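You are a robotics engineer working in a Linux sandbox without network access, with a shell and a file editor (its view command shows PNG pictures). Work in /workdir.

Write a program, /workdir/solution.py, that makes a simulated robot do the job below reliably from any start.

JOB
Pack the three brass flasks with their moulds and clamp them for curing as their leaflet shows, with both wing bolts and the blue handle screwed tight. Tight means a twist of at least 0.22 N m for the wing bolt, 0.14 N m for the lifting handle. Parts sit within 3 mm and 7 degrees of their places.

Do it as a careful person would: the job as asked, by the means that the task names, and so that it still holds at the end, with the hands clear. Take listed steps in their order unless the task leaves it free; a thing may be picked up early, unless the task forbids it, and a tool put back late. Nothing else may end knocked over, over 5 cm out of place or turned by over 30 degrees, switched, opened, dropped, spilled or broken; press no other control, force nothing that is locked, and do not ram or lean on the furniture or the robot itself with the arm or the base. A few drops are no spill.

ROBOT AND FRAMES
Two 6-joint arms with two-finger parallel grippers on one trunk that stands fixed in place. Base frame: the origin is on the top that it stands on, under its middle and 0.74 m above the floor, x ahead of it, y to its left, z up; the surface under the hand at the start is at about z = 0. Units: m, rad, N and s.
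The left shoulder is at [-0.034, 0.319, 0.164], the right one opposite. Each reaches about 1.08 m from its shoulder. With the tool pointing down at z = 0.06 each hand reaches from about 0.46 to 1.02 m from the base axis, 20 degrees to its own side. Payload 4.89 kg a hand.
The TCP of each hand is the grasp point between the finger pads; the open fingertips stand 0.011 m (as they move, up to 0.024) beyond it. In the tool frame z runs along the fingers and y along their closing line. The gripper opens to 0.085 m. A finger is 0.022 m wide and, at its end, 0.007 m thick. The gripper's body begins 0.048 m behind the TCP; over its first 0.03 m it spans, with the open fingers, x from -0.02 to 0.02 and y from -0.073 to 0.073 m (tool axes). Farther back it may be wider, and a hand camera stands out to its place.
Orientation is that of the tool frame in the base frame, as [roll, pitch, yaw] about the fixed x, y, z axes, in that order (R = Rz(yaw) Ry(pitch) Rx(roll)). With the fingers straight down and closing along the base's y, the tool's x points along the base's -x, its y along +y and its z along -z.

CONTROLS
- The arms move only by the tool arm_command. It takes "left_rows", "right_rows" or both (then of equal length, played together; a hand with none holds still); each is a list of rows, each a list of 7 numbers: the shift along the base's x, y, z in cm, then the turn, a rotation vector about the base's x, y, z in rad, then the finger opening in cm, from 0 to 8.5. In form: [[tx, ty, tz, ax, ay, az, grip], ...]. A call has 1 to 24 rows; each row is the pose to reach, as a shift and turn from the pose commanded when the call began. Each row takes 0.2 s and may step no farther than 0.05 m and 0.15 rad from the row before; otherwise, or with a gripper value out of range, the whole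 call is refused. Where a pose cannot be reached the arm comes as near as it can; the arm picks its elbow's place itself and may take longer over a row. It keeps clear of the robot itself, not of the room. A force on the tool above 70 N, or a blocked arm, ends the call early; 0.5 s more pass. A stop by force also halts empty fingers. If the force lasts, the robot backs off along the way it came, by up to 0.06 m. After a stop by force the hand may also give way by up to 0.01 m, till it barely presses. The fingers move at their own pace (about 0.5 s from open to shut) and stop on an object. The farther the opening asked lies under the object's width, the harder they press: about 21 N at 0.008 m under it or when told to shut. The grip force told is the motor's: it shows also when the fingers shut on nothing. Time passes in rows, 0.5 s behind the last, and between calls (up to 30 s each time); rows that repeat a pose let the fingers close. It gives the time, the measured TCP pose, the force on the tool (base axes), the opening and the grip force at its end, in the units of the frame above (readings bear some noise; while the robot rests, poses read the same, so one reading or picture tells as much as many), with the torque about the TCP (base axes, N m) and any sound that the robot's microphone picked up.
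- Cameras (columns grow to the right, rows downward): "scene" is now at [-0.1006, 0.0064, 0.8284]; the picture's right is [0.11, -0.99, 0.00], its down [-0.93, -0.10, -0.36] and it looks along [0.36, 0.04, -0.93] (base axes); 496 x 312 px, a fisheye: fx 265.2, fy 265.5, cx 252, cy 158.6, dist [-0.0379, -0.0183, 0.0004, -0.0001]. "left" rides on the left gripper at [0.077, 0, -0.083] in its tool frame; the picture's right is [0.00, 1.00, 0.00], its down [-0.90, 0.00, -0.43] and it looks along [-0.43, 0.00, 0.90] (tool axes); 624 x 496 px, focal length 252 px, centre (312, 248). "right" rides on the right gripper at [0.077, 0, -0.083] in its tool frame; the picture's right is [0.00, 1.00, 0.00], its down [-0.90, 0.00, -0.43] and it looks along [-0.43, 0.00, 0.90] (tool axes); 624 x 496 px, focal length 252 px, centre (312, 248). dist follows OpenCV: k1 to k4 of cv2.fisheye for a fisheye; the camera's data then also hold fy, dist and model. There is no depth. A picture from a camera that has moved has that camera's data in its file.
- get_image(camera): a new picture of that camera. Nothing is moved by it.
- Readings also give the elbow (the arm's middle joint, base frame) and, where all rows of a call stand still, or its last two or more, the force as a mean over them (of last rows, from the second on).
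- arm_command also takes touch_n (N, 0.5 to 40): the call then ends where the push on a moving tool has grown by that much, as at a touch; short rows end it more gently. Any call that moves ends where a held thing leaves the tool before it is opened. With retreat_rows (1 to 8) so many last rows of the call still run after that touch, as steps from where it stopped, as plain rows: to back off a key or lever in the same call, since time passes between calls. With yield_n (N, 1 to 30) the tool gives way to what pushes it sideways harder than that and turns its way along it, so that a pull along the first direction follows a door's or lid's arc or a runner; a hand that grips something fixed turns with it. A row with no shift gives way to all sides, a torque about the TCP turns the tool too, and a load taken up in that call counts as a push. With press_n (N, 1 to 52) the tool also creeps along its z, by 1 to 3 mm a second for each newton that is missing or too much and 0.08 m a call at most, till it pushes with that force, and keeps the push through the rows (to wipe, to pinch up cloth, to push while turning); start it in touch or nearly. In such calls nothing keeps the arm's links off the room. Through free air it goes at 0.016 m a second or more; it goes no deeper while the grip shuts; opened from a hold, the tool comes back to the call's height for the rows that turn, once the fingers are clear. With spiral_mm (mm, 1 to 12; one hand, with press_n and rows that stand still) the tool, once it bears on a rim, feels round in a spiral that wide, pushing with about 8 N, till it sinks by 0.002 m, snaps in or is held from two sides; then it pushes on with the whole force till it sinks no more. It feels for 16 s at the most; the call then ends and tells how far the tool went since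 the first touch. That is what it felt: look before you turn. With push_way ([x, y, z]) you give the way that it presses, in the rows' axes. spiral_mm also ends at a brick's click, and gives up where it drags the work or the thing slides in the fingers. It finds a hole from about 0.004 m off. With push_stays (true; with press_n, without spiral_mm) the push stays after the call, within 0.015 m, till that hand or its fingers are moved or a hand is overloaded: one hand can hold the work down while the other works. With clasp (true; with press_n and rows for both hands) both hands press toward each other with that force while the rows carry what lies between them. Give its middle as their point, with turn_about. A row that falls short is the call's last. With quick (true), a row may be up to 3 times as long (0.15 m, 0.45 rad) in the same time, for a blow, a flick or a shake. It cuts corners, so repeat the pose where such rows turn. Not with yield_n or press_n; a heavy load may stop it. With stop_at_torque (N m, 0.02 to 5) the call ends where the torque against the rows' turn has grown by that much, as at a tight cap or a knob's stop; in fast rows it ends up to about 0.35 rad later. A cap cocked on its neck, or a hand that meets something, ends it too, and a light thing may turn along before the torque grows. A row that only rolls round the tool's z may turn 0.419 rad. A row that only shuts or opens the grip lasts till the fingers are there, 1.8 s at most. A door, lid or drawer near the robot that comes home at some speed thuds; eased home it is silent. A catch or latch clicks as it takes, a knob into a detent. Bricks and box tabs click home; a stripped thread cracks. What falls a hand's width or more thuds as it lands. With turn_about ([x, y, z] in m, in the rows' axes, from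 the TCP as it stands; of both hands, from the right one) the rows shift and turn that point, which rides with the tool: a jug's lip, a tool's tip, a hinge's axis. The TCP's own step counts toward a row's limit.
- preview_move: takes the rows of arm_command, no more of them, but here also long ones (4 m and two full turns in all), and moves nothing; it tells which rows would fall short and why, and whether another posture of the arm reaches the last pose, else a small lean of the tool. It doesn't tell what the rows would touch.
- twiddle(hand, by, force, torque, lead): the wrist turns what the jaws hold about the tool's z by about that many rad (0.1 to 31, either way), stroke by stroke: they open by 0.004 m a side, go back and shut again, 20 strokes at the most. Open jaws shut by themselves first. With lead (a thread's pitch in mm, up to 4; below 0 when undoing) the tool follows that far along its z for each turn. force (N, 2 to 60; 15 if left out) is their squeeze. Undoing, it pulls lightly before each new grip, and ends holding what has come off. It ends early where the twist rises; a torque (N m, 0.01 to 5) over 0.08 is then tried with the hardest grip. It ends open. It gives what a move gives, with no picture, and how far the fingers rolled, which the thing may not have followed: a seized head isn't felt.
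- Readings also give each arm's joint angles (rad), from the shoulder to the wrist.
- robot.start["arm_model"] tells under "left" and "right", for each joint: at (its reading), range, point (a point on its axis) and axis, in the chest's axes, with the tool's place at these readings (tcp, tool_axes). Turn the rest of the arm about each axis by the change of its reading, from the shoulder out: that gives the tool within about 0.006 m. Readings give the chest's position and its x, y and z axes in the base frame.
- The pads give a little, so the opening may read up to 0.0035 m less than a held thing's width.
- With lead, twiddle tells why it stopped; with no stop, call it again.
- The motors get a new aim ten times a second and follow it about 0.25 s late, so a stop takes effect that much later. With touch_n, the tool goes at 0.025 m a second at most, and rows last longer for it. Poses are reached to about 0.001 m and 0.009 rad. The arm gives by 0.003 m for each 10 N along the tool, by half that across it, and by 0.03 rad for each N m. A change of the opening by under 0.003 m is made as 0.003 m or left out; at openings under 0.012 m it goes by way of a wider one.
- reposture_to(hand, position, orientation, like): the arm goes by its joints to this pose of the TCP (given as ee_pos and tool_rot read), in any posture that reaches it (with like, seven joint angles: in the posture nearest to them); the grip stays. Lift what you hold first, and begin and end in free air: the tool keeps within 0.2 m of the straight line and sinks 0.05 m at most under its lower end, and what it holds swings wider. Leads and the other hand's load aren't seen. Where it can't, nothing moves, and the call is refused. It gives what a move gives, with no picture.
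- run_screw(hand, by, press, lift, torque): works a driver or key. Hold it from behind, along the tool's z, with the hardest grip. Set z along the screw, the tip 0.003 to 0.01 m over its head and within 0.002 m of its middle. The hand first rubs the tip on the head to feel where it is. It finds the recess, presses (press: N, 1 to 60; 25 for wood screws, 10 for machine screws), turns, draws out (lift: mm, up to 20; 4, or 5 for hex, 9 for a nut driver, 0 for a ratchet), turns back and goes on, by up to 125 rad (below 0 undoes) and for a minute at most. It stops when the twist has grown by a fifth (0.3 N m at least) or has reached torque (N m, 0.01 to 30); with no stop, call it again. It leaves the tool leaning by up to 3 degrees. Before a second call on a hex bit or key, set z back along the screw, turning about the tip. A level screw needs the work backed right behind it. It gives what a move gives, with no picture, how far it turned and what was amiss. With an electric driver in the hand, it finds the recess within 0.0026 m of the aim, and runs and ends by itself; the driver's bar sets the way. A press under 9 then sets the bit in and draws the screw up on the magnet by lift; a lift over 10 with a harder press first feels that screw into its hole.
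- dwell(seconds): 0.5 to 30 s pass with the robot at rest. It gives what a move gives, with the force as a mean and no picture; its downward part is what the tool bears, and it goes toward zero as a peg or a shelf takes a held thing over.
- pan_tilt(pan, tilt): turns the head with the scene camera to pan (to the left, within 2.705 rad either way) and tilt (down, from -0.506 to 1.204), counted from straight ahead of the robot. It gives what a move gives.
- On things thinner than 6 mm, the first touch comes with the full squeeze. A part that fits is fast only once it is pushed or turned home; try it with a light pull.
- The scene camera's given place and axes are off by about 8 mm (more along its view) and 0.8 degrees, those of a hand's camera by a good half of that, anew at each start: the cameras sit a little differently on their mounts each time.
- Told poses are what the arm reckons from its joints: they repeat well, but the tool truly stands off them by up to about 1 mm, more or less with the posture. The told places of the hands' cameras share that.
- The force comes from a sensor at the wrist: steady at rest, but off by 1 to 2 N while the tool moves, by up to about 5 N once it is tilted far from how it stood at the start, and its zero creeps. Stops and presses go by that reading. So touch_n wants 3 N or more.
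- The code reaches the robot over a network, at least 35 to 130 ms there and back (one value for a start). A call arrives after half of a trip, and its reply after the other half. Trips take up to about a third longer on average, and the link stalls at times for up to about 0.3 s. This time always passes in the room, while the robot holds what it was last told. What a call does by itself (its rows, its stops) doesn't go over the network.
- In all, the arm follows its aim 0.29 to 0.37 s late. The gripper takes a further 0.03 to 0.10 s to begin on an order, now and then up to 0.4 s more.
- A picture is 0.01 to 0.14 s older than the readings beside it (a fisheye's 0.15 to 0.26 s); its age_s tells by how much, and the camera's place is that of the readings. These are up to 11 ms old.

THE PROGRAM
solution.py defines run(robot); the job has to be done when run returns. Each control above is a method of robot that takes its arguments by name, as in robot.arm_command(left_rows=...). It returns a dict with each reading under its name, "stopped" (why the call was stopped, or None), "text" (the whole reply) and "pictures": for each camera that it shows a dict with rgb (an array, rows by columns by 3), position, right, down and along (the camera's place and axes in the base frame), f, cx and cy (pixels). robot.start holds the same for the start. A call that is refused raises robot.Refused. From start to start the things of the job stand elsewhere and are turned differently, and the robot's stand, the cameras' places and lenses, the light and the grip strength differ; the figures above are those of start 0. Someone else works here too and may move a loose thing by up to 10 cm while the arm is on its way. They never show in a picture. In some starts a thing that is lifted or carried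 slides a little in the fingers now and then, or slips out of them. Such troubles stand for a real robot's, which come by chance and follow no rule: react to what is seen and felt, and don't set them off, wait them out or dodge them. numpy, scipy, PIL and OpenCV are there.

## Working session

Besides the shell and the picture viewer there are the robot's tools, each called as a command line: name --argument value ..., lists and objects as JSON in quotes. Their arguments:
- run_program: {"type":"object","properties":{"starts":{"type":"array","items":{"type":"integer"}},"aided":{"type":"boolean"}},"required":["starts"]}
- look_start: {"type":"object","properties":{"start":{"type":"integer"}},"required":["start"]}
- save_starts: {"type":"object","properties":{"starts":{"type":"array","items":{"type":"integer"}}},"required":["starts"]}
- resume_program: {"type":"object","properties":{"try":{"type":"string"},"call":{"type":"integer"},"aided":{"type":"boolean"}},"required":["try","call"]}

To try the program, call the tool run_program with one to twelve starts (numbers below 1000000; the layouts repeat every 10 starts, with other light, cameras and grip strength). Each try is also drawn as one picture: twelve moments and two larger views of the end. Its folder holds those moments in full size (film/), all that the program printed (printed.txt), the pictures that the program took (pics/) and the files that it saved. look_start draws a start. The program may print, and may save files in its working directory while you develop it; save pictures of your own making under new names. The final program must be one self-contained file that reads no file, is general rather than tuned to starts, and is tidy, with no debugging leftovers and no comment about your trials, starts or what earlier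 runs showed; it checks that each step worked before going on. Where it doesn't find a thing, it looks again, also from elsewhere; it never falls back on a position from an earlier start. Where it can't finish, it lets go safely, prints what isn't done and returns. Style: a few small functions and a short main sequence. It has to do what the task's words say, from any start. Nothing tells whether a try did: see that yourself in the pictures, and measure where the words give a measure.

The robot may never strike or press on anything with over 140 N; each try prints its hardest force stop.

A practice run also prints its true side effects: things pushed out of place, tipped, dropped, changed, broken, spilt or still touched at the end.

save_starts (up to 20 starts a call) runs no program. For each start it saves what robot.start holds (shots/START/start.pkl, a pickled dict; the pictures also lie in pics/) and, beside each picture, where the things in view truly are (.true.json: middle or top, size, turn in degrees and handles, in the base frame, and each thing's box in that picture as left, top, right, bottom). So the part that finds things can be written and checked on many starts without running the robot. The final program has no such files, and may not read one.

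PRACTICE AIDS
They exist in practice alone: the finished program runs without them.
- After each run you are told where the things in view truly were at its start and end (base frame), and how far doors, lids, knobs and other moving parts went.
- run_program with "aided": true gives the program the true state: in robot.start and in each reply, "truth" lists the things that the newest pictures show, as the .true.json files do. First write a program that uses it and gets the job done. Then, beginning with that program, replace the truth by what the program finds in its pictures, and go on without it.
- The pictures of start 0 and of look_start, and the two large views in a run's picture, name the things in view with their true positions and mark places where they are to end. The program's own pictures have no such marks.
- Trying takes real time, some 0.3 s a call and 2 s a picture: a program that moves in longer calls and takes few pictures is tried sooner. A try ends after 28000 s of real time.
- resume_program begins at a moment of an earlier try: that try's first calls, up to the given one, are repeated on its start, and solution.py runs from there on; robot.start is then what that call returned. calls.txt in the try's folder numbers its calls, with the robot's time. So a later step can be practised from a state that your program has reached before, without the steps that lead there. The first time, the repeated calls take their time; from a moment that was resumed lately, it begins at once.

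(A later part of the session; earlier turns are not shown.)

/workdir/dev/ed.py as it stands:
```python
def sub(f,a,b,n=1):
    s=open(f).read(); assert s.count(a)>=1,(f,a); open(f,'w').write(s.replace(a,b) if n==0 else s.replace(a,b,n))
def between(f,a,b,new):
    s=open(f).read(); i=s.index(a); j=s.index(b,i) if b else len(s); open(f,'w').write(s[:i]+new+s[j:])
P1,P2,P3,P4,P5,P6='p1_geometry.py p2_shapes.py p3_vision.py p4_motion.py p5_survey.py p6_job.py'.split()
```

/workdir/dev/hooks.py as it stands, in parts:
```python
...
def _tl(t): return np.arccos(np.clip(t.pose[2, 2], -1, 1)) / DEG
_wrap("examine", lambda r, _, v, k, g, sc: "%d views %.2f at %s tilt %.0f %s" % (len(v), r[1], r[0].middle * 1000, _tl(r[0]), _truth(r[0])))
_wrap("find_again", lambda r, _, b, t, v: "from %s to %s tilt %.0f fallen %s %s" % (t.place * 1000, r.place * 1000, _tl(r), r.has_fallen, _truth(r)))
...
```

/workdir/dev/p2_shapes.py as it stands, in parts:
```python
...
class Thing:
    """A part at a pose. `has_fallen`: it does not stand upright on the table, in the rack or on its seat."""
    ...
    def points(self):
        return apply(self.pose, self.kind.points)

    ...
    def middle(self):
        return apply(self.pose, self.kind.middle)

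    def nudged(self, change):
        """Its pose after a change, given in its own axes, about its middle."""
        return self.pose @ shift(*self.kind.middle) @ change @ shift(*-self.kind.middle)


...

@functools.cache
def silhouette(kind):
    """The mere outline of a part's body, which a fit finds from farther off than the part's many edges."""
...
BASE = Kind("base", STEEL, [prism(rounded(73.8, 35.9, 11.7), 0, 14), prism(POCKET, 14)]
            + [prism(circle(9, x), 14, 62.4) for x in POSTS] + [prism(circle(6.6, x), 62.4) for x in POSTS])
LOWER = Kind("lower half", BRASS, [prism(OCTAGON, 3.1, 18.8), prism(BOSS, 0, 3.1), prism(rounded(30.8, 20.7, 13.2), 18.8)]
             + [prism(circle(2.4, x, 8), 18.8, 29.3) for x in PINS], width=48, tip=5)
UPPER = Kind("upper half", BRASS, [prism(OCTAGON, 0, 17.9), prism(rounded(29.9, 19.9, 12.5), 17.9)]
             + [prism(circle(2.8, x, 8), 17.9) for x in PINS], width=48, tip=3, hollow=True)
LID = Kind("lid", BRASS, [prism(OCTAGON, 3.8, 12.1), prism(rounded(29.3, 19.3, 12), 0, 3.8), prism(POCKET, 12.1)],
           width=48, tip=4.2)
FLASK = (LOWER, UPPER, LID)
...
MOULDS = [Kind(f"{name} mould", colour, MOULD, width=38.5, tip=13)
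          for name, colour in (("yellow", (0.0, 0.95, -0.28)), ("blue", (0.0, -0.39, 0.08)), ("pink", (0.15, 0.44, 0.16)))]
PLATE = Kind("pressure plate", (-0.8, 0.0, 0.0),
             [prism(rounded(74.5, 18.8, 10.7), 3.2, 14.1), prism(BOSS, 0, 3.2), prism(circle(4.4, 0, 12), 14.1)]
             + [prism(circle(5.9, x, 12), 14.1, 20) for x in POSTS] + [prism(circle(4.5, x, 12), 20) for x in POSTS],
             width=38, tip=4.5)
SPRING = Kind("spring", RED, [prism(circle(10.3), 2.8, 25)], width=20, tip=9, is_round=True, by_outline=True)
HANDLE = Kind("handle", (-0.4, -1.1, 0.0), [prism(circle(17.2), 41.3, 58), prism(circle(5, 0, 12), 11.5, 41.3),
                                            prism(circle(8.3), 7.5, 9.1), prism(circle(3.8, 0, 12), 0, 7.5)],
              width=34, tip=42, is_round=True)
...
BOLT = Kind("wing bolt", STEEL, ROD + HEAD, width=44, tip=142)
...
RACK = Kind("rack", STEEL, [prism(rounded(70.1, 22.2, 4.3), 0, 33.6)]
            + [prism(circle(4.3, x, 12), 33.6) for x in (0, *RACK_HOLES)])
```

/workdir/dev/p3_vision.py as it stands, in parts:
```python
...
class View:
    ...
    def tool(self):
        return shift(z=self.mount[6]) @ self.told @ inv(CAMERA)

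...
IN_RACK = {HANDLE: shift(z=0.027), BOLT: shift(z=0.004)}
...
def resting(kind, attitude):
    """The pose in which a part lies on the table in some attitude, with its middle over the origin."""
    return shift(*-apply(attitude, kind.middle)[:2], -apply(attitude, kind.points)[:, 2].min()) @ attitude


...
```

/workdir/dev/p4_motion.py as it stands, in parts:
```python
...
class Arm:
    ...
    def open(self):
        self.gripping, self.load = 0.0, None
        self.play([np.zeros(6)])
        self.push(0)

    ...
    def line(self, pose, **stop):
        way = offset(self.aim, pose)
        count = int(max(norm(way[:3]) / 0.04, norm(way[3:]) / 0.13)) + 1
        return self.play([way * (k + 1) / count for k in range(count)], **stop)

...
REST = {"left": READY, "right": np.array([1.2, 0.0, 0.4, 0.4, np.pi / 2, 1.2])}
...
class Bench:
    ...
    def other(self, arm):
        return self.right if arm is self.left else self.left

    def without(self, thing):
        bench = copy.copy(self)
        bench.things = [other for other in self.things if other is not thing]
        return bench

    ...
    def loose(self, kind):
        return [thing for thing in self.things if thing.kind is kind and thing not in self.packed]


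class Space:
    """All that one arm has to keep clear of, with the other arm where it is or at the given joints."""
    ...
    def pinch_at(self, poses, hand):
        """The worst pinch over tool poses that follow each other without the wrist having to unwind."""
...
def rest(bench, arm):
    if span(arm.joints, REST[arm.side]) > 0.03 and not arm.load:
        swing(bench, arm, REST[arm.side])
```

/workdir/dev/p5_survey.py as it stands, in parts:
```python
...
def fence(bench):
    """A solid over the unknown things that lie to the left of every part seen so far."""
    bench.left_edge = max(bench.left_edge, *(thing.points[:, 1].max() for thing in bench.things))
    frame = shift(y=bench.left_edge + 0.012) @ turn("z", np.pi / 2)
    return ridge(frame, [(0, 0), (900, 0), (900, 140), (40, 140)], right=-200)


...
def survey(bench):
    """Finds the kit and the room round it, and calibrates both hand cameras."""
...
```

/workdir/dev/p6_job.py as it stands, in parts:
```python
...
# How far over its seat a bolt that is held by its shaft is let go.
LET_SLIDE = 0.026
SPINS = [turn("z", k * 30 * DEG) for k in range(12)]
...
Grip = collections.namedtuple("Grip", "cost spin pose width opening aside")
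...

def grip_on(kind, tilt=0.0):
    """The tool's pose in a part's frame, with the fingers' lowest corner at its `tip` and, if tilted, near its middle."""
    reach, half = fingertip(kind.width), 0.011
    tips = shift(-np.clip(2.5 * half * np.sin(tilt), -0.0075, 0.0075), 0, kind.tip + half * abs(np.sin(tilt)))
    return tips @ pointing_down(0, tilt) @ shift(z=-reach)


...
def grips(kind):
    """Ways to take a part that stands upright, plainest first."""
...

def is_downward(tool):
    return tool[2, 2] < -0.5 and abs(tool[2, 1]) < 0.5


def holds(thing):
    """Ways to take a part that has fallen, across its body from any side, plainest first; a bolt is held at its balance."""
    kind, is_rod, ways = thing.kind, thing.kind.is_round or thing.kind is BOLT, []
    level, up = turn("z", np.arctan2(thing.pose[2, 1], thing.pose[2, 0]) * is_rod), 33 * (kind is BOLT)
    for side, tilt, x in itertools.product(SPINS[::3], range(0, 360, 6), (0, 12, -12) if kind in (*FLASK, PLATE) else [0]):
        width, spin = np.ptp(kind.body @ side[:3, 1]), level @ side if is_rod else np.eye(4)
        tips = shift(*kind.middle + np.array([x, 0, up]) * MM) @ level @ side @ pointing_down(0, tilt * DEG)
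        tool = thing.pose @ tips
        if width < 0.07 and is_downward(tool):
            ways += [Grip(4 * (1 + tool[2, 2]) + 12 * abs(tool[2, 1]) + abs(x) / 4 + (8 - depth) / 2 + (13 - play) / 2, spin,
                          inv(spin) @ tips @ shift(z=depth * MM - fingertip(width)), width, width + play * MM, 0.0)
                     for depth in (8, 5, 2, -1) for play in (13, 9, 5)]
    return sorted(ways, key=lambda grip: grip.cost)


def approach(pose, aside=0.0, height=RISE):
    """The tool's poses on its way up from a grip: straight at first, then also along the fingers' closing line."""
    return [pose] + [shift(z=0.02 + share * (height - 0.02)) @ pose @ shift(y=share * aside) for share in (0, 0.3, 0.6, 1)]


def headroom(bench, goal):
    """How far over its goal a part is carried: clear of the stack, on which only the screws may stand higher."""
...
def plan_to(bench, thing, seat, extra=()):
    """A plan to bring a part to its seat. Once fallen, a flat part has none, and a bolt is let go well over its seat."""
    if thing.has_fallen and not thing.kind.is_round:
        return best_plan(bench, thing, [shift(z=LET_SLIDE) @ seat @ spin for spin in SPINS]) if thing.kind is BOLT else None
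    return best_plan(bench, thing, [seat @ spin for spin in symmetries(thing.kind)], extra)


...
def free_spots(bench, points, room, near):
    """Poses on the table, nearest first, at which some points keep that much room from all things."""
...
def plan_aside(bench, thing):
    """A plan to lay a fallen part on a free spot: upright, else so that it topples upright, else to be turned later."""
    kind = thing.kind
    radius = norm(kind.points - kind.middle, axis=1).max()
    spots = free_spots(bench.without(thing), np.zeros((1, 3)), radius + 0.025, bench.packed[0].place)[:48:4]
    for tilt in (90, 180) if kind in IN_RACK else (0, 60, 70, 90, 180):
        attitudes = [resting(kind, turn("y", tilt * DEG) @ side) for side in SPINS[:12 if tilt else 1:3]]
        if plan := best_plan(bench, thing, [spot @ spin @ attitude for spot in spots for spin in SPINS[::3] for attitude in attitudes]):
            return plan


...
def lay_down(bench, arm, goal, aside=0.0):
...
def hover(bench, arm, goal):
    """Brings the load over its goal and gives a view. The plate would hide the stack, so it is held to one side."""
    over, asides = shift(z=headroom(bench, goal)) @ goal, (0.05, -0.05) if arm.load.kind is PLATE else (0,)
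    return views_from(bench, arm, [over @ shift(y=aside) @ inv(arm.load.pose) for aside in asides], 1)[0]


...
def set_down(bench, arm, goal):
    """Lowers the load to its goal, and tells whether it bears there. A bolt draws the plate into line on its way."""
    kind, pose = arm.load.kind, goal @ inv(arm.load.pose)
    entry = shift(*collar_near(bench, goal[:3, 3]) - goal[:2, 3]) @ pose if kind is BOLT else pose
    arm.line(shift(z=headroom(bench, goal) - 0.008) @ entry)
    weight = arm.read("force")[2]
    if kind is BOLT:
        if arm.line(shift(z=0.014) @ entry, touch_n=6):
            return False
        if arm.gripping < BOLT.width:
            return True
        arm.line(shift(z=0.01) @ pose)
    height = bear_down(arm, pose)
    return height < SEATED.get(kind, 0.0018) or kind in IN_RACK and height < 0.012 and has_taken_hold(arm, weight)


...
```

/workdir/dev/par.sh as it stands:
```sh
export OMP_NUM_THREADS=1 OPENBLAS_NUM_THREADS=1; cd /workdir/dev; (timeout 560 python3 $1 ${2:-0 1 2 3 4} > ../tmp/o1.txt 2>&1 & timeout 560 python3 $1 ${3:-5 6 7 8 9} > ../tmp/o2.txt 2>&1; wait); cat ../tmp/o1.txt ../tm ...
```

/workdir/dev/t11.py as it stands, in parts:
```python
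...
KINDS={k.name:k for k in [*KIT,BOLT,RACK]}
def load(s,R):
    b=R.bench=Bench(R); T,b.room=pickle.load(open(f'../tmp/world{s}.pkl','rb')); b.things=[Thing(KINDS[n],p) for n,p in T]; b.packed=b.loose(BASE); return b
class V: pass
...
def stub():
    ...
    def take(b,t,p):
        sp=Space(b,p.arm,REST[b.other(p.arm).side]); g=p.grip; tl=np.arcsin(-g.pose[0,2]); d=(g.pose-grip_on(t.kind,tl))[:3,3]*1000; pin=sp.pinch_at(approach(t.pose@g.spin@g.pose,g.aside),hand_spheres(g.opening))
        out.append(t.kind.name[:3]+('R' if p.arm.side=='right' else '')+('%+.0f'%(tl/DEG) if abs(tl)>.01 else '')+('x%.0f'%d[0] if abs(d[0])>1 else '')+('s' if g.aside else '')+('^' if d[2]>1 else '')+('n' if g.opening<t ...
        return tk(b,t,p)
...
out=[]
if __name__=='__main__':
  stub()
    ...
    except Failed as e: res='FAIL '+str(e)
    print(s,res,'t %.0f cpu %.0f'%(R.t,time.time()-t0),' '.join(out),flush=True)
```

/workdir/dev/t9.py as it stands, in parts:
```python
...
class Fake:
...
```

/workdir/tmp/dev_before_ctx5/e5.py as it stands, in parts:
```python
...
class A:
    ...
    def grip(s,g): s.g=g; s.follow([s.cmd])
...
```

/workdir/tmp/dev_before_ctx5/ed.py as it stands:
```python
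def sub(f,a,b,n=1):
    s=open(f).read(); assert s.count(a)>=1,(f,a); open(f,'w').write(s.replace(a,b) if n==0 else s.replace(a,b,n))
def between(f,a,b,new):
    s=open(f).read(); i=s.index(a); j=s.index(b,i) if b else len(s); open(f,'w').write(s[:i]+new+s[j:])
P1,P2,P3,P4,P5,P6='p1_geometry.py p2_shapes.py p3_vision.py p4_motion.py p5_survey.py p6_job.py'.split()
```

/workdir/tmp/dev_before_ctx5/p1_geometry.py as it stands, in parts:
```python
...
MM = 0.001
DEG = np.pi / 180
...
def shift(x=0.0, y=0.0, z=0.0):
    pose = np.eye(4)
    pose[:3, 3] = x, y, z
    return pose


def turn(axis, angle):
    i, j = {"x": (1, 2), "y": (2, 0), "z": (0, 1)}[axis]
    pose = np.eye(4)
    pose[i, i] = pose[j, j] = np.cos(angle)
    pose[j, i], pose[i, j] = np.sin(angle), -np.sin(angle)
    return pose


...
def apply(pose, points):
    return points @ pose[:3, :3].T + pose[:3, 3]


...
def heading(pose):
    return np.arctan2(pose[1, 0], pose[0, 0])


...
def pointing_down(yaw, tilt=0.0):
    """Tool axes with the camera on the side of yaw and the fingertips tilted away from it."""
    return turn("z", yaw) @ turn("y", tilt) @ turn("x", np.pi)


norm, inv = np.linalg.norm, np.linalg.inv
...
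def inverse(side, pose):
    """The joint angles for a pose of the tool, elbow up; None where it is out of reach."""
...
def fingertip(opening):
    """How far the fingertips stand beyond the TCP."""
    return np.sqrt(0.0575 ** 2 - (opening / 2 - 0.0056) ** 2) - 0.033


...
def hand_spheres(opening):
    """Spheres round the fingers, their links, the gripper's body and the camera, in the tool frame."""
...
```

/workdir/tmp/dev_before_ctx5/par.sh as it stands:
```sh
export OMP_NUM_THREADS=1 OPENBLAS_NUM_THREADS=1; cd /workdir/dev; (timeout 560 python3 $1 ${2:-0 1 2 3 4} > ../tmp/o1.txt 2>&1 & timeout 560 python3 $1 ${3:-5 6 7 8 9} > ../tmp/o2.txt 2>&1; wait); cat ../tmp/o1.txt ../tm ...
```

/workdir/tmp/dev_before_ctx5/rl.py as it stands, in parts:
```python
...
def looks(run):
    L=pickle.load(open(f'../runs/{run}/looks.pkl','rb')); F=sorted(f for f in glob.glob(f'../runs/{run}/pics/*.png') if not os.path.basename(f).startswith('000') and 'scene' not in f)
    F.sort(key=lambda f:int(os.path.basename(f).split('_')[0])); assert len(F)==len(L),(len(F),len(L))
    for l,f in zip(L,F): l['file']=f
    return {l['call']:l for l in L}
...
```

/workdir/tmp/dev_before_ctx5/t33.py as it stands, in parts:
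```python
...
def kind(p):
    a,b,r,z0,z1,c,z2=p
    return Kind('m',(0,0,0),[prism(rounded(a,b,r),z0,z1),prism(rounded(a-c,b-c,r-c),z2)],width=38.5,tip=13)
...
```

```bash
cd /workdir/dev; python3 - <<'EOF'
import pickle,glob
for r in sorted(glob.glob('../runs/031*')):
    L=pickle.load(open(r+'/looks.pkl','rb')); print(r[8:],sum(l['side']=='right' for l in L[:18]),end='; ')
EOF
cat > t70.py <<'EOF'
from t11 import *
import lib
def tl(p): return np.arccos(np.clip(p[2,2],-1,1))/DEG
ORDER=[LOWER,MOULDS[0],UPPER,LID,LOWER,MOULDS[1],UPPER,LID,LOWER,MOULDS[2],UPPER,LID,PLATE,SPRING,SPRING,HANDLE,BOLT,BOLT]
Z=[11,18,30,45,54,61,73,88,97,104,116,131,140,155,155,152,58,58]; X=[0]*13+[-60,60,0,-60,60]
def stage(b,n):
    base=b.packed[0]
    for k in range(n):
        t=b.loose(ORDER[k])[0]; t.pose=base.pose@shift(X[k]*MM,0,Z[k]*MM); b.packed.append(t)
    return base.pose@shift(X[n]*MM,0,Z[n]*MM)
def desc(t,p): 
    if not p: return 'None'
    g=p.grip; return '%s c%.0f w%.0f/%.0f t%.0f>%.0f to %.0f'%(p.arm.side[0],p.cost,g.width*1000,g.opening*1000,180-tl(t.pose@g.spin@g.pose),180-tl(p.goal@g.pose),tl(p.goal))
if __name__=='__main__':
  stub()
  for tag in sys.argv[1:]:
    for (run,call),(name,pose,sc) in pickle.load(open(f'../tmp/f{tag}.pkl','rb'))[1].items():
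        s=int(run[-1]); R=Fake(s); b=load(s,R); lib.survey(b); rest(b,b.right); kind=KINDS[name]
        b.left_edge=max(t.points[:,1].max() for t in b.things)
        n=ORDER.index(kind); seat=stage(b,n); near=sorted(b.loose(kind),key=lambda t:norm(t.place-pose[:3,3]))[0]; b.things.remove(near)
        b.things=[t for t in b.things if t in b.packed or t.kind in(RACK,BOLT,HANDLE) or cdist(t.points,apply(pose,kind.points)).min()>.0]
        if kind is SPRING and pose[2,2]<0: pose=Thing(kind,pose).nudged(turn('x',np.pi))
        t=Thing(kind,pose,True); b.things.append(t); b.room[-1]=fence(b); t0=time.time(); msg=[]
        for step in range(4):
            p=plan_to(b,t,seat)
            if p: msg.append('SEAT '+desc(t,p)); break
            if not t.has_fallen: msg.append('no plan upright'); break
            p=plan_aside(b,t); msg.append('aside '+desc(t,p))
            if not p: break
            try: take(b,t,p); lay_down(b,p.arm,p.goal)
            except Failed as e: msg.append('FAIL %s'%e); break
            if 30<tl(t.pose)<80: t.pose=shift(*t.middle[:2])@turn('z',heading(t.pose)); t.has_fallen=False
        if p and msg[-1].startswith('SEAT'):
            try: take(b,t,p); hover(b,p.arm,p.goal)
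            except Failed as e: msg.append('FAIL %s'%e)
        print(run[9:],name,'tilt %.0f'%tl(pose),(pose[:3,3]*1000).round(),'|',' ; '.join(msg),'cpu %.0f'%(time.time()-t0),flush=True)
EOF
bash par.sh t70.py "012 34" "57 89"
```

```text
031_start14 4; 031_start18 5; 031_start19 4; 031_start21 4; 031_start22 4; 031_start23 5; 031_start24 3; 031_start25 4; 031_start26 5; 031_start27 5; 031_start28 5; 031_start29 4; 30 spring tilt 88 [480.  88.  10.] | aside l c1 w21/34 t2>30 to 60 ; SEAT l c1 w20/29 t8>8 to 0 cpu 3
31 pink mould tilt 89 [188. 108.  20.] | aside l c1 w59/72 t1>30 to 60 ; SEAT l c1 w38/48 t0>0 to 0 cpu 6
31 spring tilt 86 [467.   0.  10.] | SEAT l c3 w21/34 t26>60 to 0 cpu 1
31 blue mould tilt 159 [423. 136.  27.] | aside l c27 w59/72 t45>54 to 60 ; SEAT l c1 w38/48 t0>0 to 0 cpu 6
31 handle tilt 179 [ 513. -259.   59.] | aside l c10 w34/47 t5>6 to 180 ; aside l c5 w34/47 t30>60 to 90 ; SEAT l c2 w34/47 t30>60 to 0 cpu 10
31 wing bolt tilt 93 [ 524. -197.   15.] | aside None cpu 2
31 pressure plate tilt 16 [389. -75.  16.] | aside l c4 w38/51 t16>0 to 0 ; SEAT l c0 w38/47 t0>0 to 0 cpu 5
32 lid tilt 21 [ 224. -337.   14.] | aside l c3 w48/61 t9>12 to 0 ; SEAT l c0 w48/57 t0>0 to 0 cpu 3
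32 lower half tilt 10 [263. -39.   5.] | aside l c2 w48/61 t6>6 to 0 ; SEAT l c0 w48/57 t0>0 to 0 cpu 2
32 spring tilt 90 [475. -32.  10.] | SEAT l c4 w21/34 t30>60 to 0 cpu 1
32 blue mould tilt 20 [331.  10.  16.] | aside l c4 w59/72 t20>0 to 0 ; SEAT l c1 w38/48 t0>0 to 0 cpu 3
32 handle tilt 76 [ 641. -365.    6.] | aside None cpu 2
33 lower half tilt 154 [243. -89.  28.] | aside r c24 w48/61 t39>60 to 90 ; aside l c1 w48/61 t0>30 to 60 ; SEAT l c0 w48/57 t0>0 to 0 cpu 7
33 spring tilt 87 [396. -57.  11.] | SEAT l c3 w21/34 t27>60 to 0 cpu 1
33 handle tilt 107 [ 350. -274.   34.] | aside l c0 w34/47 t1>18 to 90 ; SEAT l c20 w34/47 t30>60 to 0 cpu 3
33 lid tilt 26 [ 418. -237.    9.] | aside l c11 w48/61 t26>0 to 0 ; SEAT l c0 w48/57 t0>0 to 0 cpu 2
33 wing bolt tilt 86 [ 458. -288.    5.] | SEAT l c13 w8/21 t32>54 to 0 cpu 2
34 lid tilt 179 [ 308. -374.   13.] | aside None cpu 5
Traceback (most recent call last):
  File "/workdir/dev/t70.py", line 34, in <module>
    try: take(b,t,p); hover(b,p.arm,p.goal)
         ~~~~^^^^^^^
  File "p6_job", line 204, in take
  File "p4_motion", line 89, in follow
  File "p4_motion", line 55, in play
  File "p4_motion", line 47, in send
  File "/workdir/dev/t9.py", line 12, in arm_command
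    for a,b in zip(P,P[1:]): d=offset(a,b); assert norm(d[:3])<.05 and (norm(d[3:])<.15 or norm(d[3:5])<1e-3),d
                                                   ^^^^^^^^^^^^^^^^^^^^^^^^^^^^^^^^^^^^^^^^^^^^^^^^^^^^^^^^^^
AssertionError: [0.     0.     0.0611 0.     0.     0.    ]
35 blue mould tilt 79 [364.  32.  20.] | aside l c6 w59/72 t31>48 to 0 ; SEAT l c1 w38/48 t0>0 to 0 cpu 6
35 lid tilt 166 [ 272. -361.   23.] | aside None cpu 6
35 spring tilt 89 [383. 148.  10.] | aside r c43 w21/34 t43>42 to 90 ; aside l c2 w21/34 t12>42 to 60 ; SEAT l c0 w20/29 t0>0 to 0 cpu 8
35 pink mould tilt 97 [226. -67.  21.] | aside l c4 w59/72 t11>48 to 60 ; SEAT l c1 w38/48 t0>0 to 0 cpu 4
35 handle tilt 179 [ 522. -341.   59.] | aside None cpu 4
35 wing bolt tilt 86 [ 532. -389.    4.] | aside l c23 w8/13 t10>6 to 90 ; SEAT r c20 w8/21 t36>54 to 0 cpu 7
37 spring tilt 90 [ 515. -125.   11.] | SEAT l c3 w21/34 t30>60 to 0 cpu 1
37 blue mould tilt 90 [370. 101.  20.] | aside l c6 w59/72 t54>36 to 0 ; SEAT l c1 w38/48 t0>0 to 0 cpu 4
37 upper half tilt 18 [ 262. -205.   11.] | aside l c4 w48/61 t18>0 to 0 ; SEAT l c0 w48/57 t0>0 to 0 cpu 3
37 handle tilt 73 [ 356. -473.    4.] | aside l c13 w34/47 t23>6 to 90 ; SEAT l c1 w34/47 t30>60 to 0 cpu 3
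37 wing bolt tilt 96 [ 285. -495.   24.] | aside None cpu 1
38 handle tilt 1 [ 414. -309.    3.] | SEAT l c0 w34/47 t6>6 to 0 cpu 1
38 wing bolt tilt 86 [ 436. -230.    3.] | aside None cpu 2
38 lid tilt 23 [ 281. -291.    7.] | aside l c10 w48/61 t23>0 to 0 ; SEAT l c0 w48/57 t0>0 to 0 cpu 2
38 wing bolt tilt 71 [ 343. -381.    3.] | aside l c1 w8/21 t19>0 to 90 ; aside l c0 w8/21 t0>0 to 90 ; aside l c0 w8/21 t0>0 to 90 ; aside l c0 w8/21 t0>0 to 90 cpu 10
39 spring tilt 87 [ 434. -142.    9.] | SEAT l c4 w21/34 t27>60 to 0 cpu 1
39 handle tilt 90 [ 351. -444.   17.] | aside None cpu 2
39 wing bolt tilt 86 [ 383. -277.    4.] | aside None cpu 2
```

```bash
cd /workdir/dev; cat > e30.py <<'EOF'
from ed import *
sub(P6,'''    return [pose] + [shift(z=0.02 + share * (height - 0.02)) @ pose @ shift(y=share * aside) for share in (0, 0.3, 0.6, 1)]''',
'''    shares = np.linspace(0, 1, 4 + int(height / 0.06))
    return [pose] + [shift(z=0.02 + share * (height - 0.02)) @ pose @ shift(y=share * aside) for share in shares]''')
between(P6,'def grip_on(','@functools.cache\ndef grips(','''def grip_at(width, tip, tilt=0.0):
    """The tool's pose with the fingers' lowest corner at the height `tip` and, if tilted, near the origin."""
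    half = 0.011
    tips = shift(-np.clip(2.5 * half * np.sin(tilt), -0.0075, 0.0075), 0, tip + half * abs(np.sin(tilt)))
    return tips @ pointing_down(0, tilt) @ shift(z=-fingertip(width))


def grip_on(kind, tilt=0.0):
    """The tool's pose in the frame of a part that stands upright."""
    return grip_at(kind.width, kind.tip, tilt)


''')
between(P6,'def is_downward(','def approach(','''def holds(thing):
    """Ways to take a part that has fallen, across its body, plainest first; a bolt is held where it balances."""
    kind, is_rod, ways = thing.kind, thing.kind.is_round or thing.kind is BOLT, []
    level = turn("z", np.arctan2(thing.pose[2, 1], thing.pose[2, 0]) * is_rod)
    for side, x in itertools.product(SPINS[::3], (0, 12, -12) if kind in (*FLASK, PLATE) else [0]):
        width, spin = np.ptp(kind.body @ side[:3, 1]), level @ side if is_rod else np.eye(4)
        up = (thing.pose @ level @ side)[2]
        middle = shift(*kind.middle) @ shift(x * MM, 0, 0.033 * (kind is BOLT))
        frame = inv(spin) @ middle @ level @ side @ turn("y", np.arctan2(up[0], up[2]))
        if width < 0.07 and abs(up[1]) < 0.5:
            ways += [Grip(abs(tilt) / 24 + 12 * abs(up[1]) + abs(x) / 4 + (8 - depth) / 2 + (13 - play) / 2, spin,
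                          frame @ grip_at(width, -depth * MM, tilt * DEG), width, width + play * MM, 0.0)
                     for tilt, depth, play in itertools.product(range(-60, 61, 6), (8, 6, 4, 2), (13, 9, 5))]
    return sorted(ways, key=lambda grip: grip.cost)


def is_downward(tool):
    return tool[2, 2] < -0.45 and abs(tool[2, 1]) < 0.5


''')
EOF
python3 e30.py; python3 - <<'EOF'
from ed import *
sub('t70.py',"            if not p: break\n","""            if not p:
                H=holds(t); r=norm(kind.points-kind.middle,axis=1).max(); msg.append('holds %d spots %d'%(len(H),len(free_spots(b.without(t),np.zeros((1,3)),r+.025,b.packed[0].place))))
                for a in b.arms:
                    sp=Space(b,a,REST[b.other(a).side]); ok=[g for g in H if sp.pinch_at(approach(t.pose@g.spin@g.pose),hand_spheres(g.opening))<np.inf]; msg.append('%s %d'%(a.side,len(ok)))
                    if not ok and a is b.left:
                        for g in [g for g in H if abs(180-tl(t.pose@g.spin@g.pose))<12 and g.opening-g.width<.006][-2:]: why(sp,inverse(a.side,t.pose@g.spin@g.pose),hand_spheres(g.opening))
                print('room 4; things',[(k,x.kind.name[:4]) for k,x in zip(4+np.cumsum([0]+[len(x.solids) for x in b.things]).astype(object),b.things) if x.kind in(RACK,BOLT,HANDLE,BASE) or x is t])
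                break
""")
EOF
bash par.sh t70.py "012 34" "57 89"
```

```text
30 spring tilt 88 [480.  88.  10.] | aside l c1 w21/34 t0>28 to 60 ; SEAT l c1 w20/29 t8>8 to 0 cpu 3
31 pink mould tilt 89 [188. 108.  20.] | aside l c1 w59/72 t0>29 to 60 ; SEAT l c1 w38/48 t0>0 to 0 cpu 6
31 spring tilt 86 [467.   0.  10.] | SEAT l c6 w21/34 t36>50 to 0 cpu 2
31 blue mould tilt 159 [423. 136.  27.] | aside l c8 w59/72 t36>63 to 60 ; SEAT l c1 w38/48 t0>0 to 0 cpu 5
31 handle tilt 179 [ 513. -259.   59.] | aside l c10 w34/47 t6>7 to 180 ; aside l c3 w34/47 t36>54 to 90 ; SEAT l c2 w34/47 t30>60 to 0 cpu 11
solid 2 sphere 43 of 108 [ 0.5808 -0.2722  0.0939  0.008 ] 0.36 | spheres 3.98 [0.1026 0.1793 0.3116 0.05  ] [-0.045   0.      0.2635  0.038 ] | self 6.67
solid 2 sphere 57 of 108 [ 0.5805 -0.3189  0.0939  0.008 ] 0.45 | spheres 3.31 [0.1029 0.1532 0.2562 0.05  ] [-0.015   0.      0.1918  0.038 ] | self 7.12
room 4; things [(16, 'base'), (36, 'hand'), (41, 'rack'), (42, 'wing'), (46, 'wing')]
31 wing bolt tilt 93 [ 524. -197.   15.] | aside None ; holds 504 spots 107 ; left 0 ; right 0 cpu 3
31 pressure plate tilt 16 [389. -75.  16.] | aside l c3 w38/51 t16>1 to 0 ; SEAT l c0 w38/47 t0>0 to 0 cpu 4
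32 lid tilt 21 [ 224. -337.   14.] | aside l c3 w48/61 t18>39 to 0 ; SEAT l c1 w48/57 t0>0 to 0 cpu 3
32 lower half tilt 10 [263. -39.   5.] | aside l c2 w48/61 t5>9 to 0 ; SEAT l c0 w48/57 t0>0 to 0 cpu 2
32 spring tilt 90 [475. -32.  10.] | SEAT l c8 w21/34 t36>54 to 0 cpu 1
32 blue mould tilt 20 [331.  10.  16.] | aside l c4 w59/72 t18>3 to 0 ; SEAT l c1 w38/48 t0>0 to 0 cpu 3
unreachable
unreachable
room 4; things [(11, 'base'), (37, 'rack'), (38, 'wing'), (42, 'wing'), (46, 'hand')]
32 handle tilt 76 [ 641. -365.    6.] | aside None ; holds 504 spots 225 ; left 0 ; right 0 cpu 3
33 lower half tilt 154 [243. -89.  28.] | aside l c30 w48/61 t63>60 to 60 ; FAIL the left arm finds no free way cpu 3
33 spring tilt 87 [396. -57.  11.] | SEAT l c3 w21/34 t54>33 to 0 cpu 1
33 handle tilt 107 [ 350. -274.   34.] | aside l c0 w34/47 t0>17 to 90 ; SEAT l c20 w34/47 t30>60 to 0 cpu 3
33 lid tilt 26 [ 418. -237.    9.] | aside l c10 w48/61 t26>4 to 0 ; SEAT l c0 w48/57 t0>0 to 0 cpu 2
33 wing bolt tilt 86 [ 458. -288.    5.] | aside l c1 w8/21 t6>2 to 90 ; aside l c0 w8/21 t6>6 to 90 ; aside l c0 w8/21 t6>6 to 90 ; aside l c0 w8/21 t6>6 to 90 cpu 10
solid 24 sphere 16 of 108 [ 0.3184 -0.3403  0.0084  0.0035] 0.00 | spheres 2.30 [0.0693 0.0528 0.4251 0.06  ] [-0.09    0.      0.3712  0.038 ] | self 6.74
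solid 24 sphere 16 of 108 [ 0.3151 -0.3367  0.0101  0.0035] 0.00 | spheres 2.26 [0.0863 0.0313 0.3906 0.06  ] [-0.075   0.      0.3353  0.038 ] | self 7.01
room 4; things [(10, 'base'), (35, 'hand'), (39, 'rack'), (40, 'wing'), (44, 'wing'), (48, 'lid')]
34 lid tilt 179 [ 308. -374.   13.] | aside None ; holds 1512 spots 11 ; left 0 ; right 0 cpu 8
34 spring tilt 88 [ 304. -147.    9.] | SEAT l c10 w21/30 t42>46 to 0 cpu 1
34 yellow mould tilt 176 [426. -40.  28.] | aside l c8 w59/72 t48>58 to 70 ; no plan upright cpu 4
34 handle tilt 100 [ 310. -362.   26.] | aside l c6 w34/47 t18>28 to 90 ; SEAT l c2 w34/47 t30>60 to 0 cpu 3
35 blue mould tilt 79 [364.  32.  20.] | aside l c33 w59/72 t60>19 to 0 ; SEAT l c0 w38/48 t0>0 to 0 cpu 19
solid 22 sphere 16 of 108 [ 0.2963 -0.336   0.0145  0.0035] 0.00 | spheres 2.66 [0.0767 0.0719 0.4497 0.06  ] [-0.09    0.      0.3712  0.038 ] | self 6.70
solid 22 sphere 16 of 108 [ 0.2955 -0.3312  0.0161  0.0035] 0.00 | spheres 2.44 [0.0838 0.0471 0.4161 0.06  ] [-0.075   0.      0.3353  0.038 ] | self 6.99
room 4; things [(15, 'base'), (35, 'hand'), (39, 'rack'), (40, 'wing'), (44, 'wing'), (48, 'lid')]
35 lid tilt 166 [ 272. -361.   23.] | aside None ; holds 1512 spots 14 ; left 0 ; right 0 cpu 10
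solid 3 sphere 57 of 108 [0.3764 0.2071 0.1022 0.008 ] 0.00 | spheres 3.97 [-0.0036  0.2841  0.164   0.062 ] [0.     0.     0.1559 0.038 ] | self 5.89
solid 3 sphere 43 of 108 [0.3812 0.2086 0.1022 0.008 ] 0.00 | spheres 3.85 [0.0175 0.2762 0.164  0.062 ] [0.     0.     0.1559 0.038 ] | self 6.56
room 4; things [(14, 'base'), (36, 'hand'), (40, 'rack'), (41, 'wing'), (45, 'wing'), (49, 'spri')]
35 spring tilt 89 [383. 148.  10.] | aside None ; holds 504 spots 290 ; left 0 ; right 0 cpu 6
35 pink mould tilt 97 [226. -67.  21.] | aside l c3 w59/72 t24>61 to 60 ; SEAT l c1 w38/48 t0>0 to 0 cpu 4
unreachable
solid 2 sphere 62 of 108 [ 0.5472 -0.3469  0.0146  0.0035] 0.00 | spheres 3.66 [0.0982 0.168  0.2928 0.05  ] [-0.03    0.      0.2276  0.038 ] | self 6.72
room 4; things [(15, 'base'), (37, 'rack'), (38, 'wing'), (42, 'wing'), (46, 'hand')]
35 handle tilt 179 [ 522. -341.   59.] | aside None ; holds 1008 spots 197 ; left 0 ; right 0 cpu 6
room 4; things [(15, 'base'), (37, 'hand'), (41, 'rack'), (42, 'wing'), (46, 'wing')]
35 wing bolt tilt 86 [ 532. -389.    4.] | aside None ; holds 504 spots 100 ; left 4 ; right 8 cpu 7
37 spring tilt 90 [ 515. -125.   11.] | SEAT l c7 w21/34 t36>54 to 0 cpu 2
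37 blue mould tilt 90 [370. 101.  20.] | aside l c1 w59/72 t1>30 to 60 ; SEAT l c1 w38/48 t0>0 to 0 cpu 12
37 upper half tilt 18 [ 262. -205.   11.] | aside l c4 w48/61 t17>1 to 0 ; SEAT l c0 w48/57 t0>0 to 0 cpu 3
37 handle tilt 73 [ 356. -473.    4.] | aside l c15 w34/47 t30>13 to 90 ; SEAT l c2 w34/47 t30>60 to 0 cpu 3
unreachable
unreachable
room 4; things [(19, 'base'), (36, 'hand'), (41, 'rack'), (42, 'wing'), (46, 'wing')]
37 wing bolt tilt 96 [ 285. -495.   24.] | aside None ; holds 504 spots 97 ; left 0 ; right 0 cpu 2
38 handle tilt 1 [ 414. -309.    3.] | SEAT l c1 w34/47 t6>6 to 0 cpu 1
solid 41 sphere 95 of 108 [ 0.5163 -0.3008  0.0299  0.0049] 0.23 | spheres 3.82 [0.0918 0.1773 0.3111 0.05  ] [-0.045   0.      0.2635  0.038 ] | self 6.78
solid 2 sphere 10 of 108 [ 0.5964 -0.3281  0.1216  0.022 ] 0.02 | spheres 3.70 [0.1062 0.1664 0.2869 0.05  ] [-0.03    0.      0.2276  0.038 ] | self 7.04
room 4; things [(24, 'base'), (37, 'hand'), (41, 'rack'), (42, 'wing'), (46, 'wing')]
38 wing bolt tilt 86 [ 436. -230.    3.] | aside None ; holds 504 spots 101 ; left 0 ; right 0 cpu 3
38 lid tilt 23 [ 281. -291.    7.] | aside l c9 w48/61 t24>6 to 0 ; SEAT l c0 w48/57 t0>0 to 0 cpu 2
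38 wing bolt tilt 71 [ 343. -381.    3.] | aside l c1 w8/21 t18>1 to 90 ; aside l c0 w8/21 t6>6 to 90 ; aside l c0 w8/21 t6>6 to 90 ; aside l c0 w8/21 t6>6 to 90 cpu 8
39 spring tilt 87 [ 434. -142.    9.] | SEAT l c6 w21/34 t36>51 to 0 cpu 2
solid 37 sphere 74 of 108 [ 0.3814 -0.3876  0.0208  0.0035] 0.00 | spheres 2.20 [0.1105 0.0049 0.3321 0.06  ] [-0.045   0.      0.2635  0.038 ] | self 7.09
solid 37 sphere 74 of 108 [ 0.3808 -0.3926  0.0191  0.0035] 0.00 | spheres 2.61 [0.11   0.0324 0.3885 0.06  ] [-0.06    0.      0.2994  0.038 ] | self 6.86
room 4; things [(21, 'base'), (37, 'rack'), (38, 'wing'), (42, 'wing'), (46, 'hand')]
39 handle tilt 90 [ 351. -444.   17.] | aside None ; holds 504 spots 206 ; left 0 ; right 0 cpu 3
solid 41 sphere 16 of 108 [ 0.3798 -0.372   0.0127  0.0035] 0.00 | spheres 2.96 [0.1175 0.0516 0.4172 0.06  ] [-0.075   0.      0.3353  0.038 ] | self 6.66
solid 41 sphere 16 of 108 [ 0.3812 -0.3619  0.016   0.0035] 0.00 | spheres 2.21 [0.1162 0.0004 0.3187 0.06  ] [-0.045   0.      0.2635  0.038 ] | self 7.11
room 4; things [(21, 'base'), (37, 'hand'), (41, 'rack'), (42, 'wing'), (46, 'wing')]
39 wing bolt tilt 86 [ 383. -277.    4.] | aside None ; holds 504 spots 95 ; left 0 ; right 0 cpu 3
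```

```bash
cd /workdir/dev; cat > e31.py <<'EOF'
from ed import *
sub(P6,'LET_SLIDE = 0.026','LET_SLIDE = 0.045')
sub(P6,'''    for side, x in itertools.product(SPINS[::3], (0, 12, -12) if kind in (*FLASK, PLATE) else [0]):
''','''    places = [(x, 0, 0) for x in (0, 12, -12)] if kind in (*FLASK, PLATE) else [(0, 0, 0)]
    for side, place in itertools.product(SPINS[::3], [(0, 0, z) for z in (0, 12, -20, -40, -60)] if kind is BOLT else places):
''')
sub(P6,'shift(*kind.middle) @ shift(x * MM, 0, 0.033 * (kind is BOLT))','shift(*kind.middle + np.multiply(place, MM)) @ shift(z=0.033 * (kind is BOLT))')
sub(P6,'abs(up[1]) + abs(x) / 4','abs(up[1]) + norm(place) / 6')
sub(P6,'(90, 180) if kind in IN_RACK else (0, 60, 70, 90, 180)','{SPRING: (0, 90), HANDLE: (90, 180), BOLT: [90]}.get(kind, (0, 30, 55, 70, 90, 180))')
between(P6,'''    if kind is BOLT:
        if arm.line(shift(z=0.014)''','    height = bear_down','''    if kind is BOLT:
        if arm.gripping < BOLT.width:
            return not arm.line(entry, touch_n=6)
        if arm.line(shift(z=0.014) @ entry, touch_n=6):
            return False
        arm.line(shift(z=0.01) @ pose)
''')
EOF
python3 e31.py; cat > t71.py <<'EOF'
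from t70 import *
stub()
for s in map(int,sys.argv[1:]):
  for kind,n,tilt in((BOLT,16,86),(BOLT,17,86),(HANDLE,15,73),(HANDLE,15,90),(SPRING,14,90)):
    R=Fake(s); b=load(s,R); lib.survey(b); rest(b,b.right); seat=stage(b,n); b.things.remove(b.loose(kind)[0]); t0=time.time()
    r=norm(kind.points-kind.middle,axis=1).max(); spots=free_spots(b,np.zeros((1,3)),r+.025,b.packed[0].place)[:48:4]
    for spot in spots[:6:3]:
        row=[]
        for k in range(0,12,2):
            t=Thing(kind,shift(*spot[:3,3])@SPINS[k]@resting(kind,turn('y',tilt*DEG)),True); b.things.append(t); p=plan_to(b,t,seat); b.things.pop()
            row.append('%d:%s'%(k*30,'%s%.0f'%(p.arm.side[0],p.cost) if p else '-'))
        print(s,kind.name,n,tilt,(spot[:2,3]*1000).round(),' '.join(row),'cpu %.0f'%(time.time()-t0),flush=True)
EOF
bash par.sh t71.py "0 3" "6 8"
```

```text
0 wing bolt 16 86 [ 449. -143.] 0:l5 60:l2 120:l2 180:- 240:l3 300:l2 cpu 4
0 wing bolt 16 86 [ 129. -203.] 0:- 60:l2 120:r42 180:l22 240:- 300:l2 cpu 22
0 wing bolt 17 86 [ 449. -143.] 0:l5 60:l2 120:l2 180:- 240:l3 300:l2 cpu 4
0 wing bolt 17 86 [ 129. -203.] 0:- 60:l2 120:r42 180:l22 240:- 300:l2 cpu 23
0 handle 15 73 [ 409. -143.] 0:l1 60:l1 120:l1 180:l2 240:l1 300:l1 cpu 1
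0 handle 15 73 [169. -83.] 0:l1 60:l1 120:l9 180:l1 240:l1 300:l1 cpu 1
0 handle 15 90 [ 409. -143.] 0:l2 60:l2 120:l13 180:- 240:l3 300:l2 cpu 1
0 handle 15 90 [169. -83.] 0:- 60:l2 120:r21 180:r19 240:l2 300:l11 cpu 3
0 spring 14 90 [ 369. -143.] 0:l5 60:l9 120:- 180:- 240:- 300:l16 cpu 4
0 spring 14 90 [ 369. -203.] 0:l5 60:l4 120:- 180:- 240:l4 300:- cpu 7
3 wing bolt 16 86 [ 447. -159.] 0:l9 60:l2 120:l2 180:- 240:l3 300:l2 cpu 4
3 wing bolt 16 86 [447. -79.] 0:l6 60:l2 120:l2 180:l27 240:l7 300:l2 cpu 10
3 wing bolt 17 86 [ 447. -159.] 0:l9 60:l2 120:l2 180:- 240:l3 300:l2 cpu 4
3 wing bolt 17 86 [447. -79.] 0:l6 60:l2 120:l2 180:- 240:l13 300:l2 cpu 10
3 handle 15 73 [ 407. -159.] 0:l1 60:l1 120:l1 180:l2 240:l1 300:l1 cpu 1
3 handle 15 73 [167. -99.] 0:l1 60:l1 120:l10 180:l1 240:l1 300:l1 cpu 1
3 handle 15 90 [ 407. -159.] 0:l2 60:l2 120:l10 180:- 240:l6 300:l2 cpu 1
3 handle 15 90 [167. -99.] 0:- 60:l2 120:r18 180:r21 240:l2 300:l11 cpu 3
3 spring 14 90 [ 367. -159.] 0:l7 60:l7 120:- 180:- 240:- 300:l31 cpu 5
3 spring 14 90 [207. -99.] 0:- 60:r16 120:r19 180:r21 240:l7 300:- cpu 10
6 wing bolt 16 86 [ 445. -362.] 0:r21 60:l2 120:l2 180:- 240:r24 300:r14 cpu 7
6 wing bolt 16 86 [ 145. -462.] 0:- 60:- 120:- 180:- 240:- 300:- cpu 15
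6 wing bolt 17 86 [ 445. -362.] 0:r21 60:l4 120:l6 180:- 240:r25 300:r14 cpu 7
6 wing bolt 17 86 [ 145. -462.] 0:- 60:- 120:- 180:- 240:- 300:- cpu 15
6 handle 15 73 [ 405. -362.] 0:l1 60:l1 120:l1 180:l2 240:l1 300:r13 cpu 1
6 handle 15 73 [ 425. -362.] 0:l1 60:l1 120:l1 180:l2 240:l1 300:r13 cpu 1
6 handle 15 90 [ 405. -362.] 0:r14 60:l2 120:l2 180:- 240:r30 300:r19 cpu 1
6 handle 15 90 [ 425. -362.] 0:r14 60:l2 120:l2 180:- 240:r15 300:r15 cpu 2
6 spring 14 90 [ 365. -362.] 0:r28 60:r16 120:- 180:- 240:- 300:r48 cpu 5
6 spring 14 90 [ 185. -342.] 0:- 60:- 120:- 180:- 240:- 300:- cpu 7
8 wing bolt 16 86 [ 472. -158.] 0:- 60:l2 120:l2 180:- 240:l3 300:l2 cpu 8
8 wing bolt 16 86 [472. -78.] 0:- 60:l2 120:l2 180:l26 240:l9 300:l2 cpu 19
8 wing bolt 17 86 [ 472. -158.] 0:- 60:l2 120:l2 180:- 240:l3 300:l2 cpu 7
8 wing bolt 17 86 [472. -78.] 0:- 60:l2 120:l2 180:- 240:l14 300:l2 cpu 18
8 handle 15 73 [ 432. -158.] 0:l1 60:l1 120:l1 180:l2 240:l1 300:l1 cpu 1
8 handle 15 73 [192. -98.] 0:l1 60:l1 120:l1 180:l1 240:l1 300:l1 cpu 1
8 handle 15 90 [ 432. -158.] 0:l2 60:l2 120:l9 180:- 240:l7 300:l2 cpu 2
8 handle 15 90 [192. -98.] 0:- 60:l2 120:l2 180:r14 240:l2 300:l10 cpu 3
8 spring 14 90 [ 392. -158.] 0:l11 60:l9 120:- 180:- 240:- 300:l33 cpu 5
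8 spring 14 90 [232. -98.] 0:- 60:r17 120:r16 180:r19 240:l4 300:- cpu 9
```

```bash
cd /workdir/dev; cat > e32.py <<'EOF'
from ed import *
between(P6,'def holds(','def is_downward(','''def holds(thing):
    """Ways to take a part that has fallen, across its body, plainest first; a bolt is best held where it balances."""
    kind, is_rod, ways = thing.kind, thing.kind.is_round or thing.kind is BOLT, []
    level = turn("z", np.arctan2(thing.pose[2, 1], thing.pose[2, 0]) * is_rod)
    middle, axis = shift(*kind.middle) @ shift(z=0.033 * (kind is BOLT)), np.eye(3)[2 * is_rod]
    for side, along in itertools.product(SPINS[::3], {BOLT: (0, 12, -20, -40, -60)}.get(kind, (0, 8, -8))):
        width, spin = np.ptp(kind.body @ side[:3, 1]), level @ side if is_rod else np.eye(4)
        up = (thing.pose @ level @ side)[2]
        frame = inv(spin) @ middle @ shift(*along * MM * axis) @ level @ side @ turn("y", np.arctan2(up[0], up[2]))
        if width < 0.07 and abs(up[1]) < 0.5:
            ways += [Grip(abs(tilt) / 24 + 12 * abs(up[1]) + abs(along) / 6 + (8 - depth) / 2 + (13 - play) / 2, spin,
                          frame @ grip_at(width, -depth * MM, tilt * DEG), width, width + play * MM, 0.0)
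                     for tilt, depth, play in itertools.product(range(-60, 61, 6), (8, 6, 4, 2), (13, 9, 5))]
    return sorted(ways, key=lambda grip: grip.cost)


''')
sub(P6,'''radius + 0.025, bench.packed[0].place)[:48:4]''','''radius + 0.025, bench.packed[0].place + [0.1, 0.06, 0])[:60:4]''')
sub(P6,'for spot in spots for spin in SPINS[::3] for attitude','for spot in spots for spin in SPINS[::6] for attitude')
sub('t70.py',"b.things=[t for t in b.things if t in b.packed or t.kind in(RACK,BOLT,HANDLE) or cdist(t.points,apply(pose,kind.points)).min()>.0]","b.things=[t for t in b.things if t in b.packed or t.kind in(RACK,BOLT,HANDLE) or any(m==t.kind.name and norm(q[:3,3]-t.place)<.01 for m,q in sc)]")
sub('t70.py',"if 30<tl(t.pose)<80","if 20<tl(t.pose)<80")
EOF
python3 e32.py; bash par.sh t70.py "012 34" "57 89" | grep -v "^room\|^solid\|^unreach"
```

```text
30 spring tilt 88 [480.  88.  10.] | aside l c1 w21/34 t6>4 to 90 ; SEAT l c3 w21/34 t30>60 to 0 cpu 5
31 pink mould tilt 89 [188. 108.  20.] | aside l c1 w59/72 t6>53 to 30 ; SEAT l c1 w38/48 t0>0 to 0 cpu 6
31 spring tilt 86 [467.   0.  10.] | SEAT l c3 w21/34 t24>62 to 0 cpu 1
31 blue mould tilt 159 [423. 136.  27.] | aside l c15 w59/72 t42>62 to 55 ; SEAT l c1 w38/48 t0>0 to 0 cpu 5
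31 handle tilt 179 [ 513. -259.   59.] | aside l c14 w34/43 t30>60 to 90 ; SEAT l c2 w34/47 t30>60 to 0 cpu 6
31 wing bolt tilt 93 [ 524. -197.   15.] | aside None ; holds 2520 spots 107 ; left 0 ; right 0 cpu 11
31 pressure plate tilt 16 [389. -75.  16.] | aside l c3 w38/51 t16>1 to 0 ; SEAT l c0 w38/47 t0>0 to 0 cpu 3
32 lid tilt 21 [ 224. -337.   14.] | aside l c3 w48/61 t18>39 to 0 ; SEAT l c2 w48/57 t8>8 to 0 cpu 3
32 lower half tilt 10 [263. -39.   5.] | aside l c2 w48/61 t5>9 to 0 ; SEAT l c0 w48/57 t0>0 to 0 cpu 2
32 spring tilt 90 [475. -32.  10.] | SEAT l c4 w21/34 t30>60 to 0 cpu 1
32 blue mould tilt 20 [331.  10.  16.] | aside l c4 w59/72 t18>3 to 0 ; SEAT l c0 w38/48 t0>0 to 0 cpu 2
32 handle tilt 76 [ 641. -365.    6.] | aside None ; holds 1512 spots 225 ; left 0 ; right 0 cpu 7
33 lower half tilt 154 [243. -89.  28.] | aside l c20 w48/61 t63>50 to 70 ; SEAT l c0 w48/57 t0>0 to 0 cpu 4
33 spring tilt 87 [396. -57.  11.] | SEAT l c3 w21/34 t54>33 to 0 cpu 1
33 handle tilt 107 [ 350. -274.   34.] | aside l c0 w34/47 t0>17 to 90 ; SEAT l c2 w34/47 t30>60 to 0 cpu 3
33 lid tilt 26 [ 418. -237.    9.] | aside l c10 w48/61 t26>4 to 0 ; SEAT l c0 w48/57 t0>0 to 0 cpu 2
33 wing bolt tilt 86 [ 458. -288.    5.] | SEAT l c2 w8/21 t24>62 to 0 cpu 2
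34 lid tilt 179 [ 308. -374.   13.] | aside None ; holds 1512 spots 11 ; left 0 ; right 0 cpu 7
34 spring tilt 88 [ 304. -147.    9.] | SEAT l c6 w21/34 t42>46 to 0 cpu 1
34 yellow mould tilt 176 [426. -40.  28.] | aside r c24 w39/52 t48>63 to 70 ; FAIL the right arm finds no free way cpu 10
34 handle tilt 100 [ 310. -362.   26.] | aside l c3 w34/47 t18>28 to 90 ; SEAT l c2 w34/47 t30>60 to 0 cpu 3
35 blue mould tilt 79 [364.  32.  20.] | aside l c33 w59/72 t60>19 to 0 ; SEAT l c0 w38/48 t0>0 to 0 cpu 14
35 lid tilt 166 [ 272. -361.   23.] | aside None ; holds 1512 spots 14 ; left 0 ; right 0 cpu 9
35 spring tilt 89 [383. 148.  10.] | aside l c26 w21/34 t36>35 to 90 ; SEAT l c8 w21/34 t30>60 to 0 cpu 9
35 pink mould tilt 97 [226. -67.  21.] | aside l c9 w59/72 t18>60 to 55 ; SEAT l c1 w38/48 t0>0 to 0 cpu 7
35 handle tilt 179 [ 522. -341.   59.] | aside None ; holds 3024 spots 197 ; left 0 ; right 0 cpu 16
35 wing bolt tilt 86 [ 532. -389.    4.] | aside l c15 w8/17 t6>2 to 90 ; SEAT l c4 w8/21 t30>60 to 0 cpu 8
37 spring tilt 90 [ 515. -125.   11.] | SEAT l c3 w21/34 t30>60 to 0 cpu 1
37 blue mould tilt 90 [370. 101.  20.] | aside l c2 w59/72 t1>60 to 30 ; SEAT l c1 w38/48 t0>0 to 0 cpu 10
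37 upper half tilt 18 [ 262. -205.   11.] | aside l c4 w48/61 t17>1 to 0 ; SEAT l c0 w48/57 t0>0 to 0 cpu 2
37 handle tilt 73 [ 356. -473.    4.] | aside l c15 w34/47 t30>13 to 90 ; SEAT l c2 w34/47 t30>60 to 0 cpu 5
37 wing bolt tilt 96 [ 285. -495.   24.] | aside None ; holds 2520 spots 97 ; left 0 ; right 0 cpu 7
38 handle tilt 1 [ 414. -309.    3.] | SEAT l c1 w34/47 t6>6 to 0 cpu 1
38 wing bolt tilt 86 [ 436. -230.    3.] | aside None ; holds 2520 spots 101 ; left 217 ; right 293 cpu 28
38 lid tilt 23 [ 281. -291.    7.] | aside l c9 w48/61 t24>6 to 0 ; SEAT l c0 w48/57 t0>0 to 0 cpu 2
38 wing bolt tilt 71 [ 343. -381.    3.] | aside l c1 w8/21 t18>1 to 90 ; SEAT l c2 w8/21 t30>60 to 0 cpu 6
39 spring tilt 87 [ 434. -142.    9.] | SEAT l c3 w21/34 t24>63 to 0 cpu 1
39 handle tilt 90 [ 351. -444.   17.] | aside None ; holds 1512 spots 206 ; left 0 ; right 0 cpu 8
39 wing bolt tilt 86 [ 383. -277.    4.] | aside l c11 w8/21 t0>4 to 90 ; SEAT l c2 w8/21 t30>60 to 0 cpu 7
```

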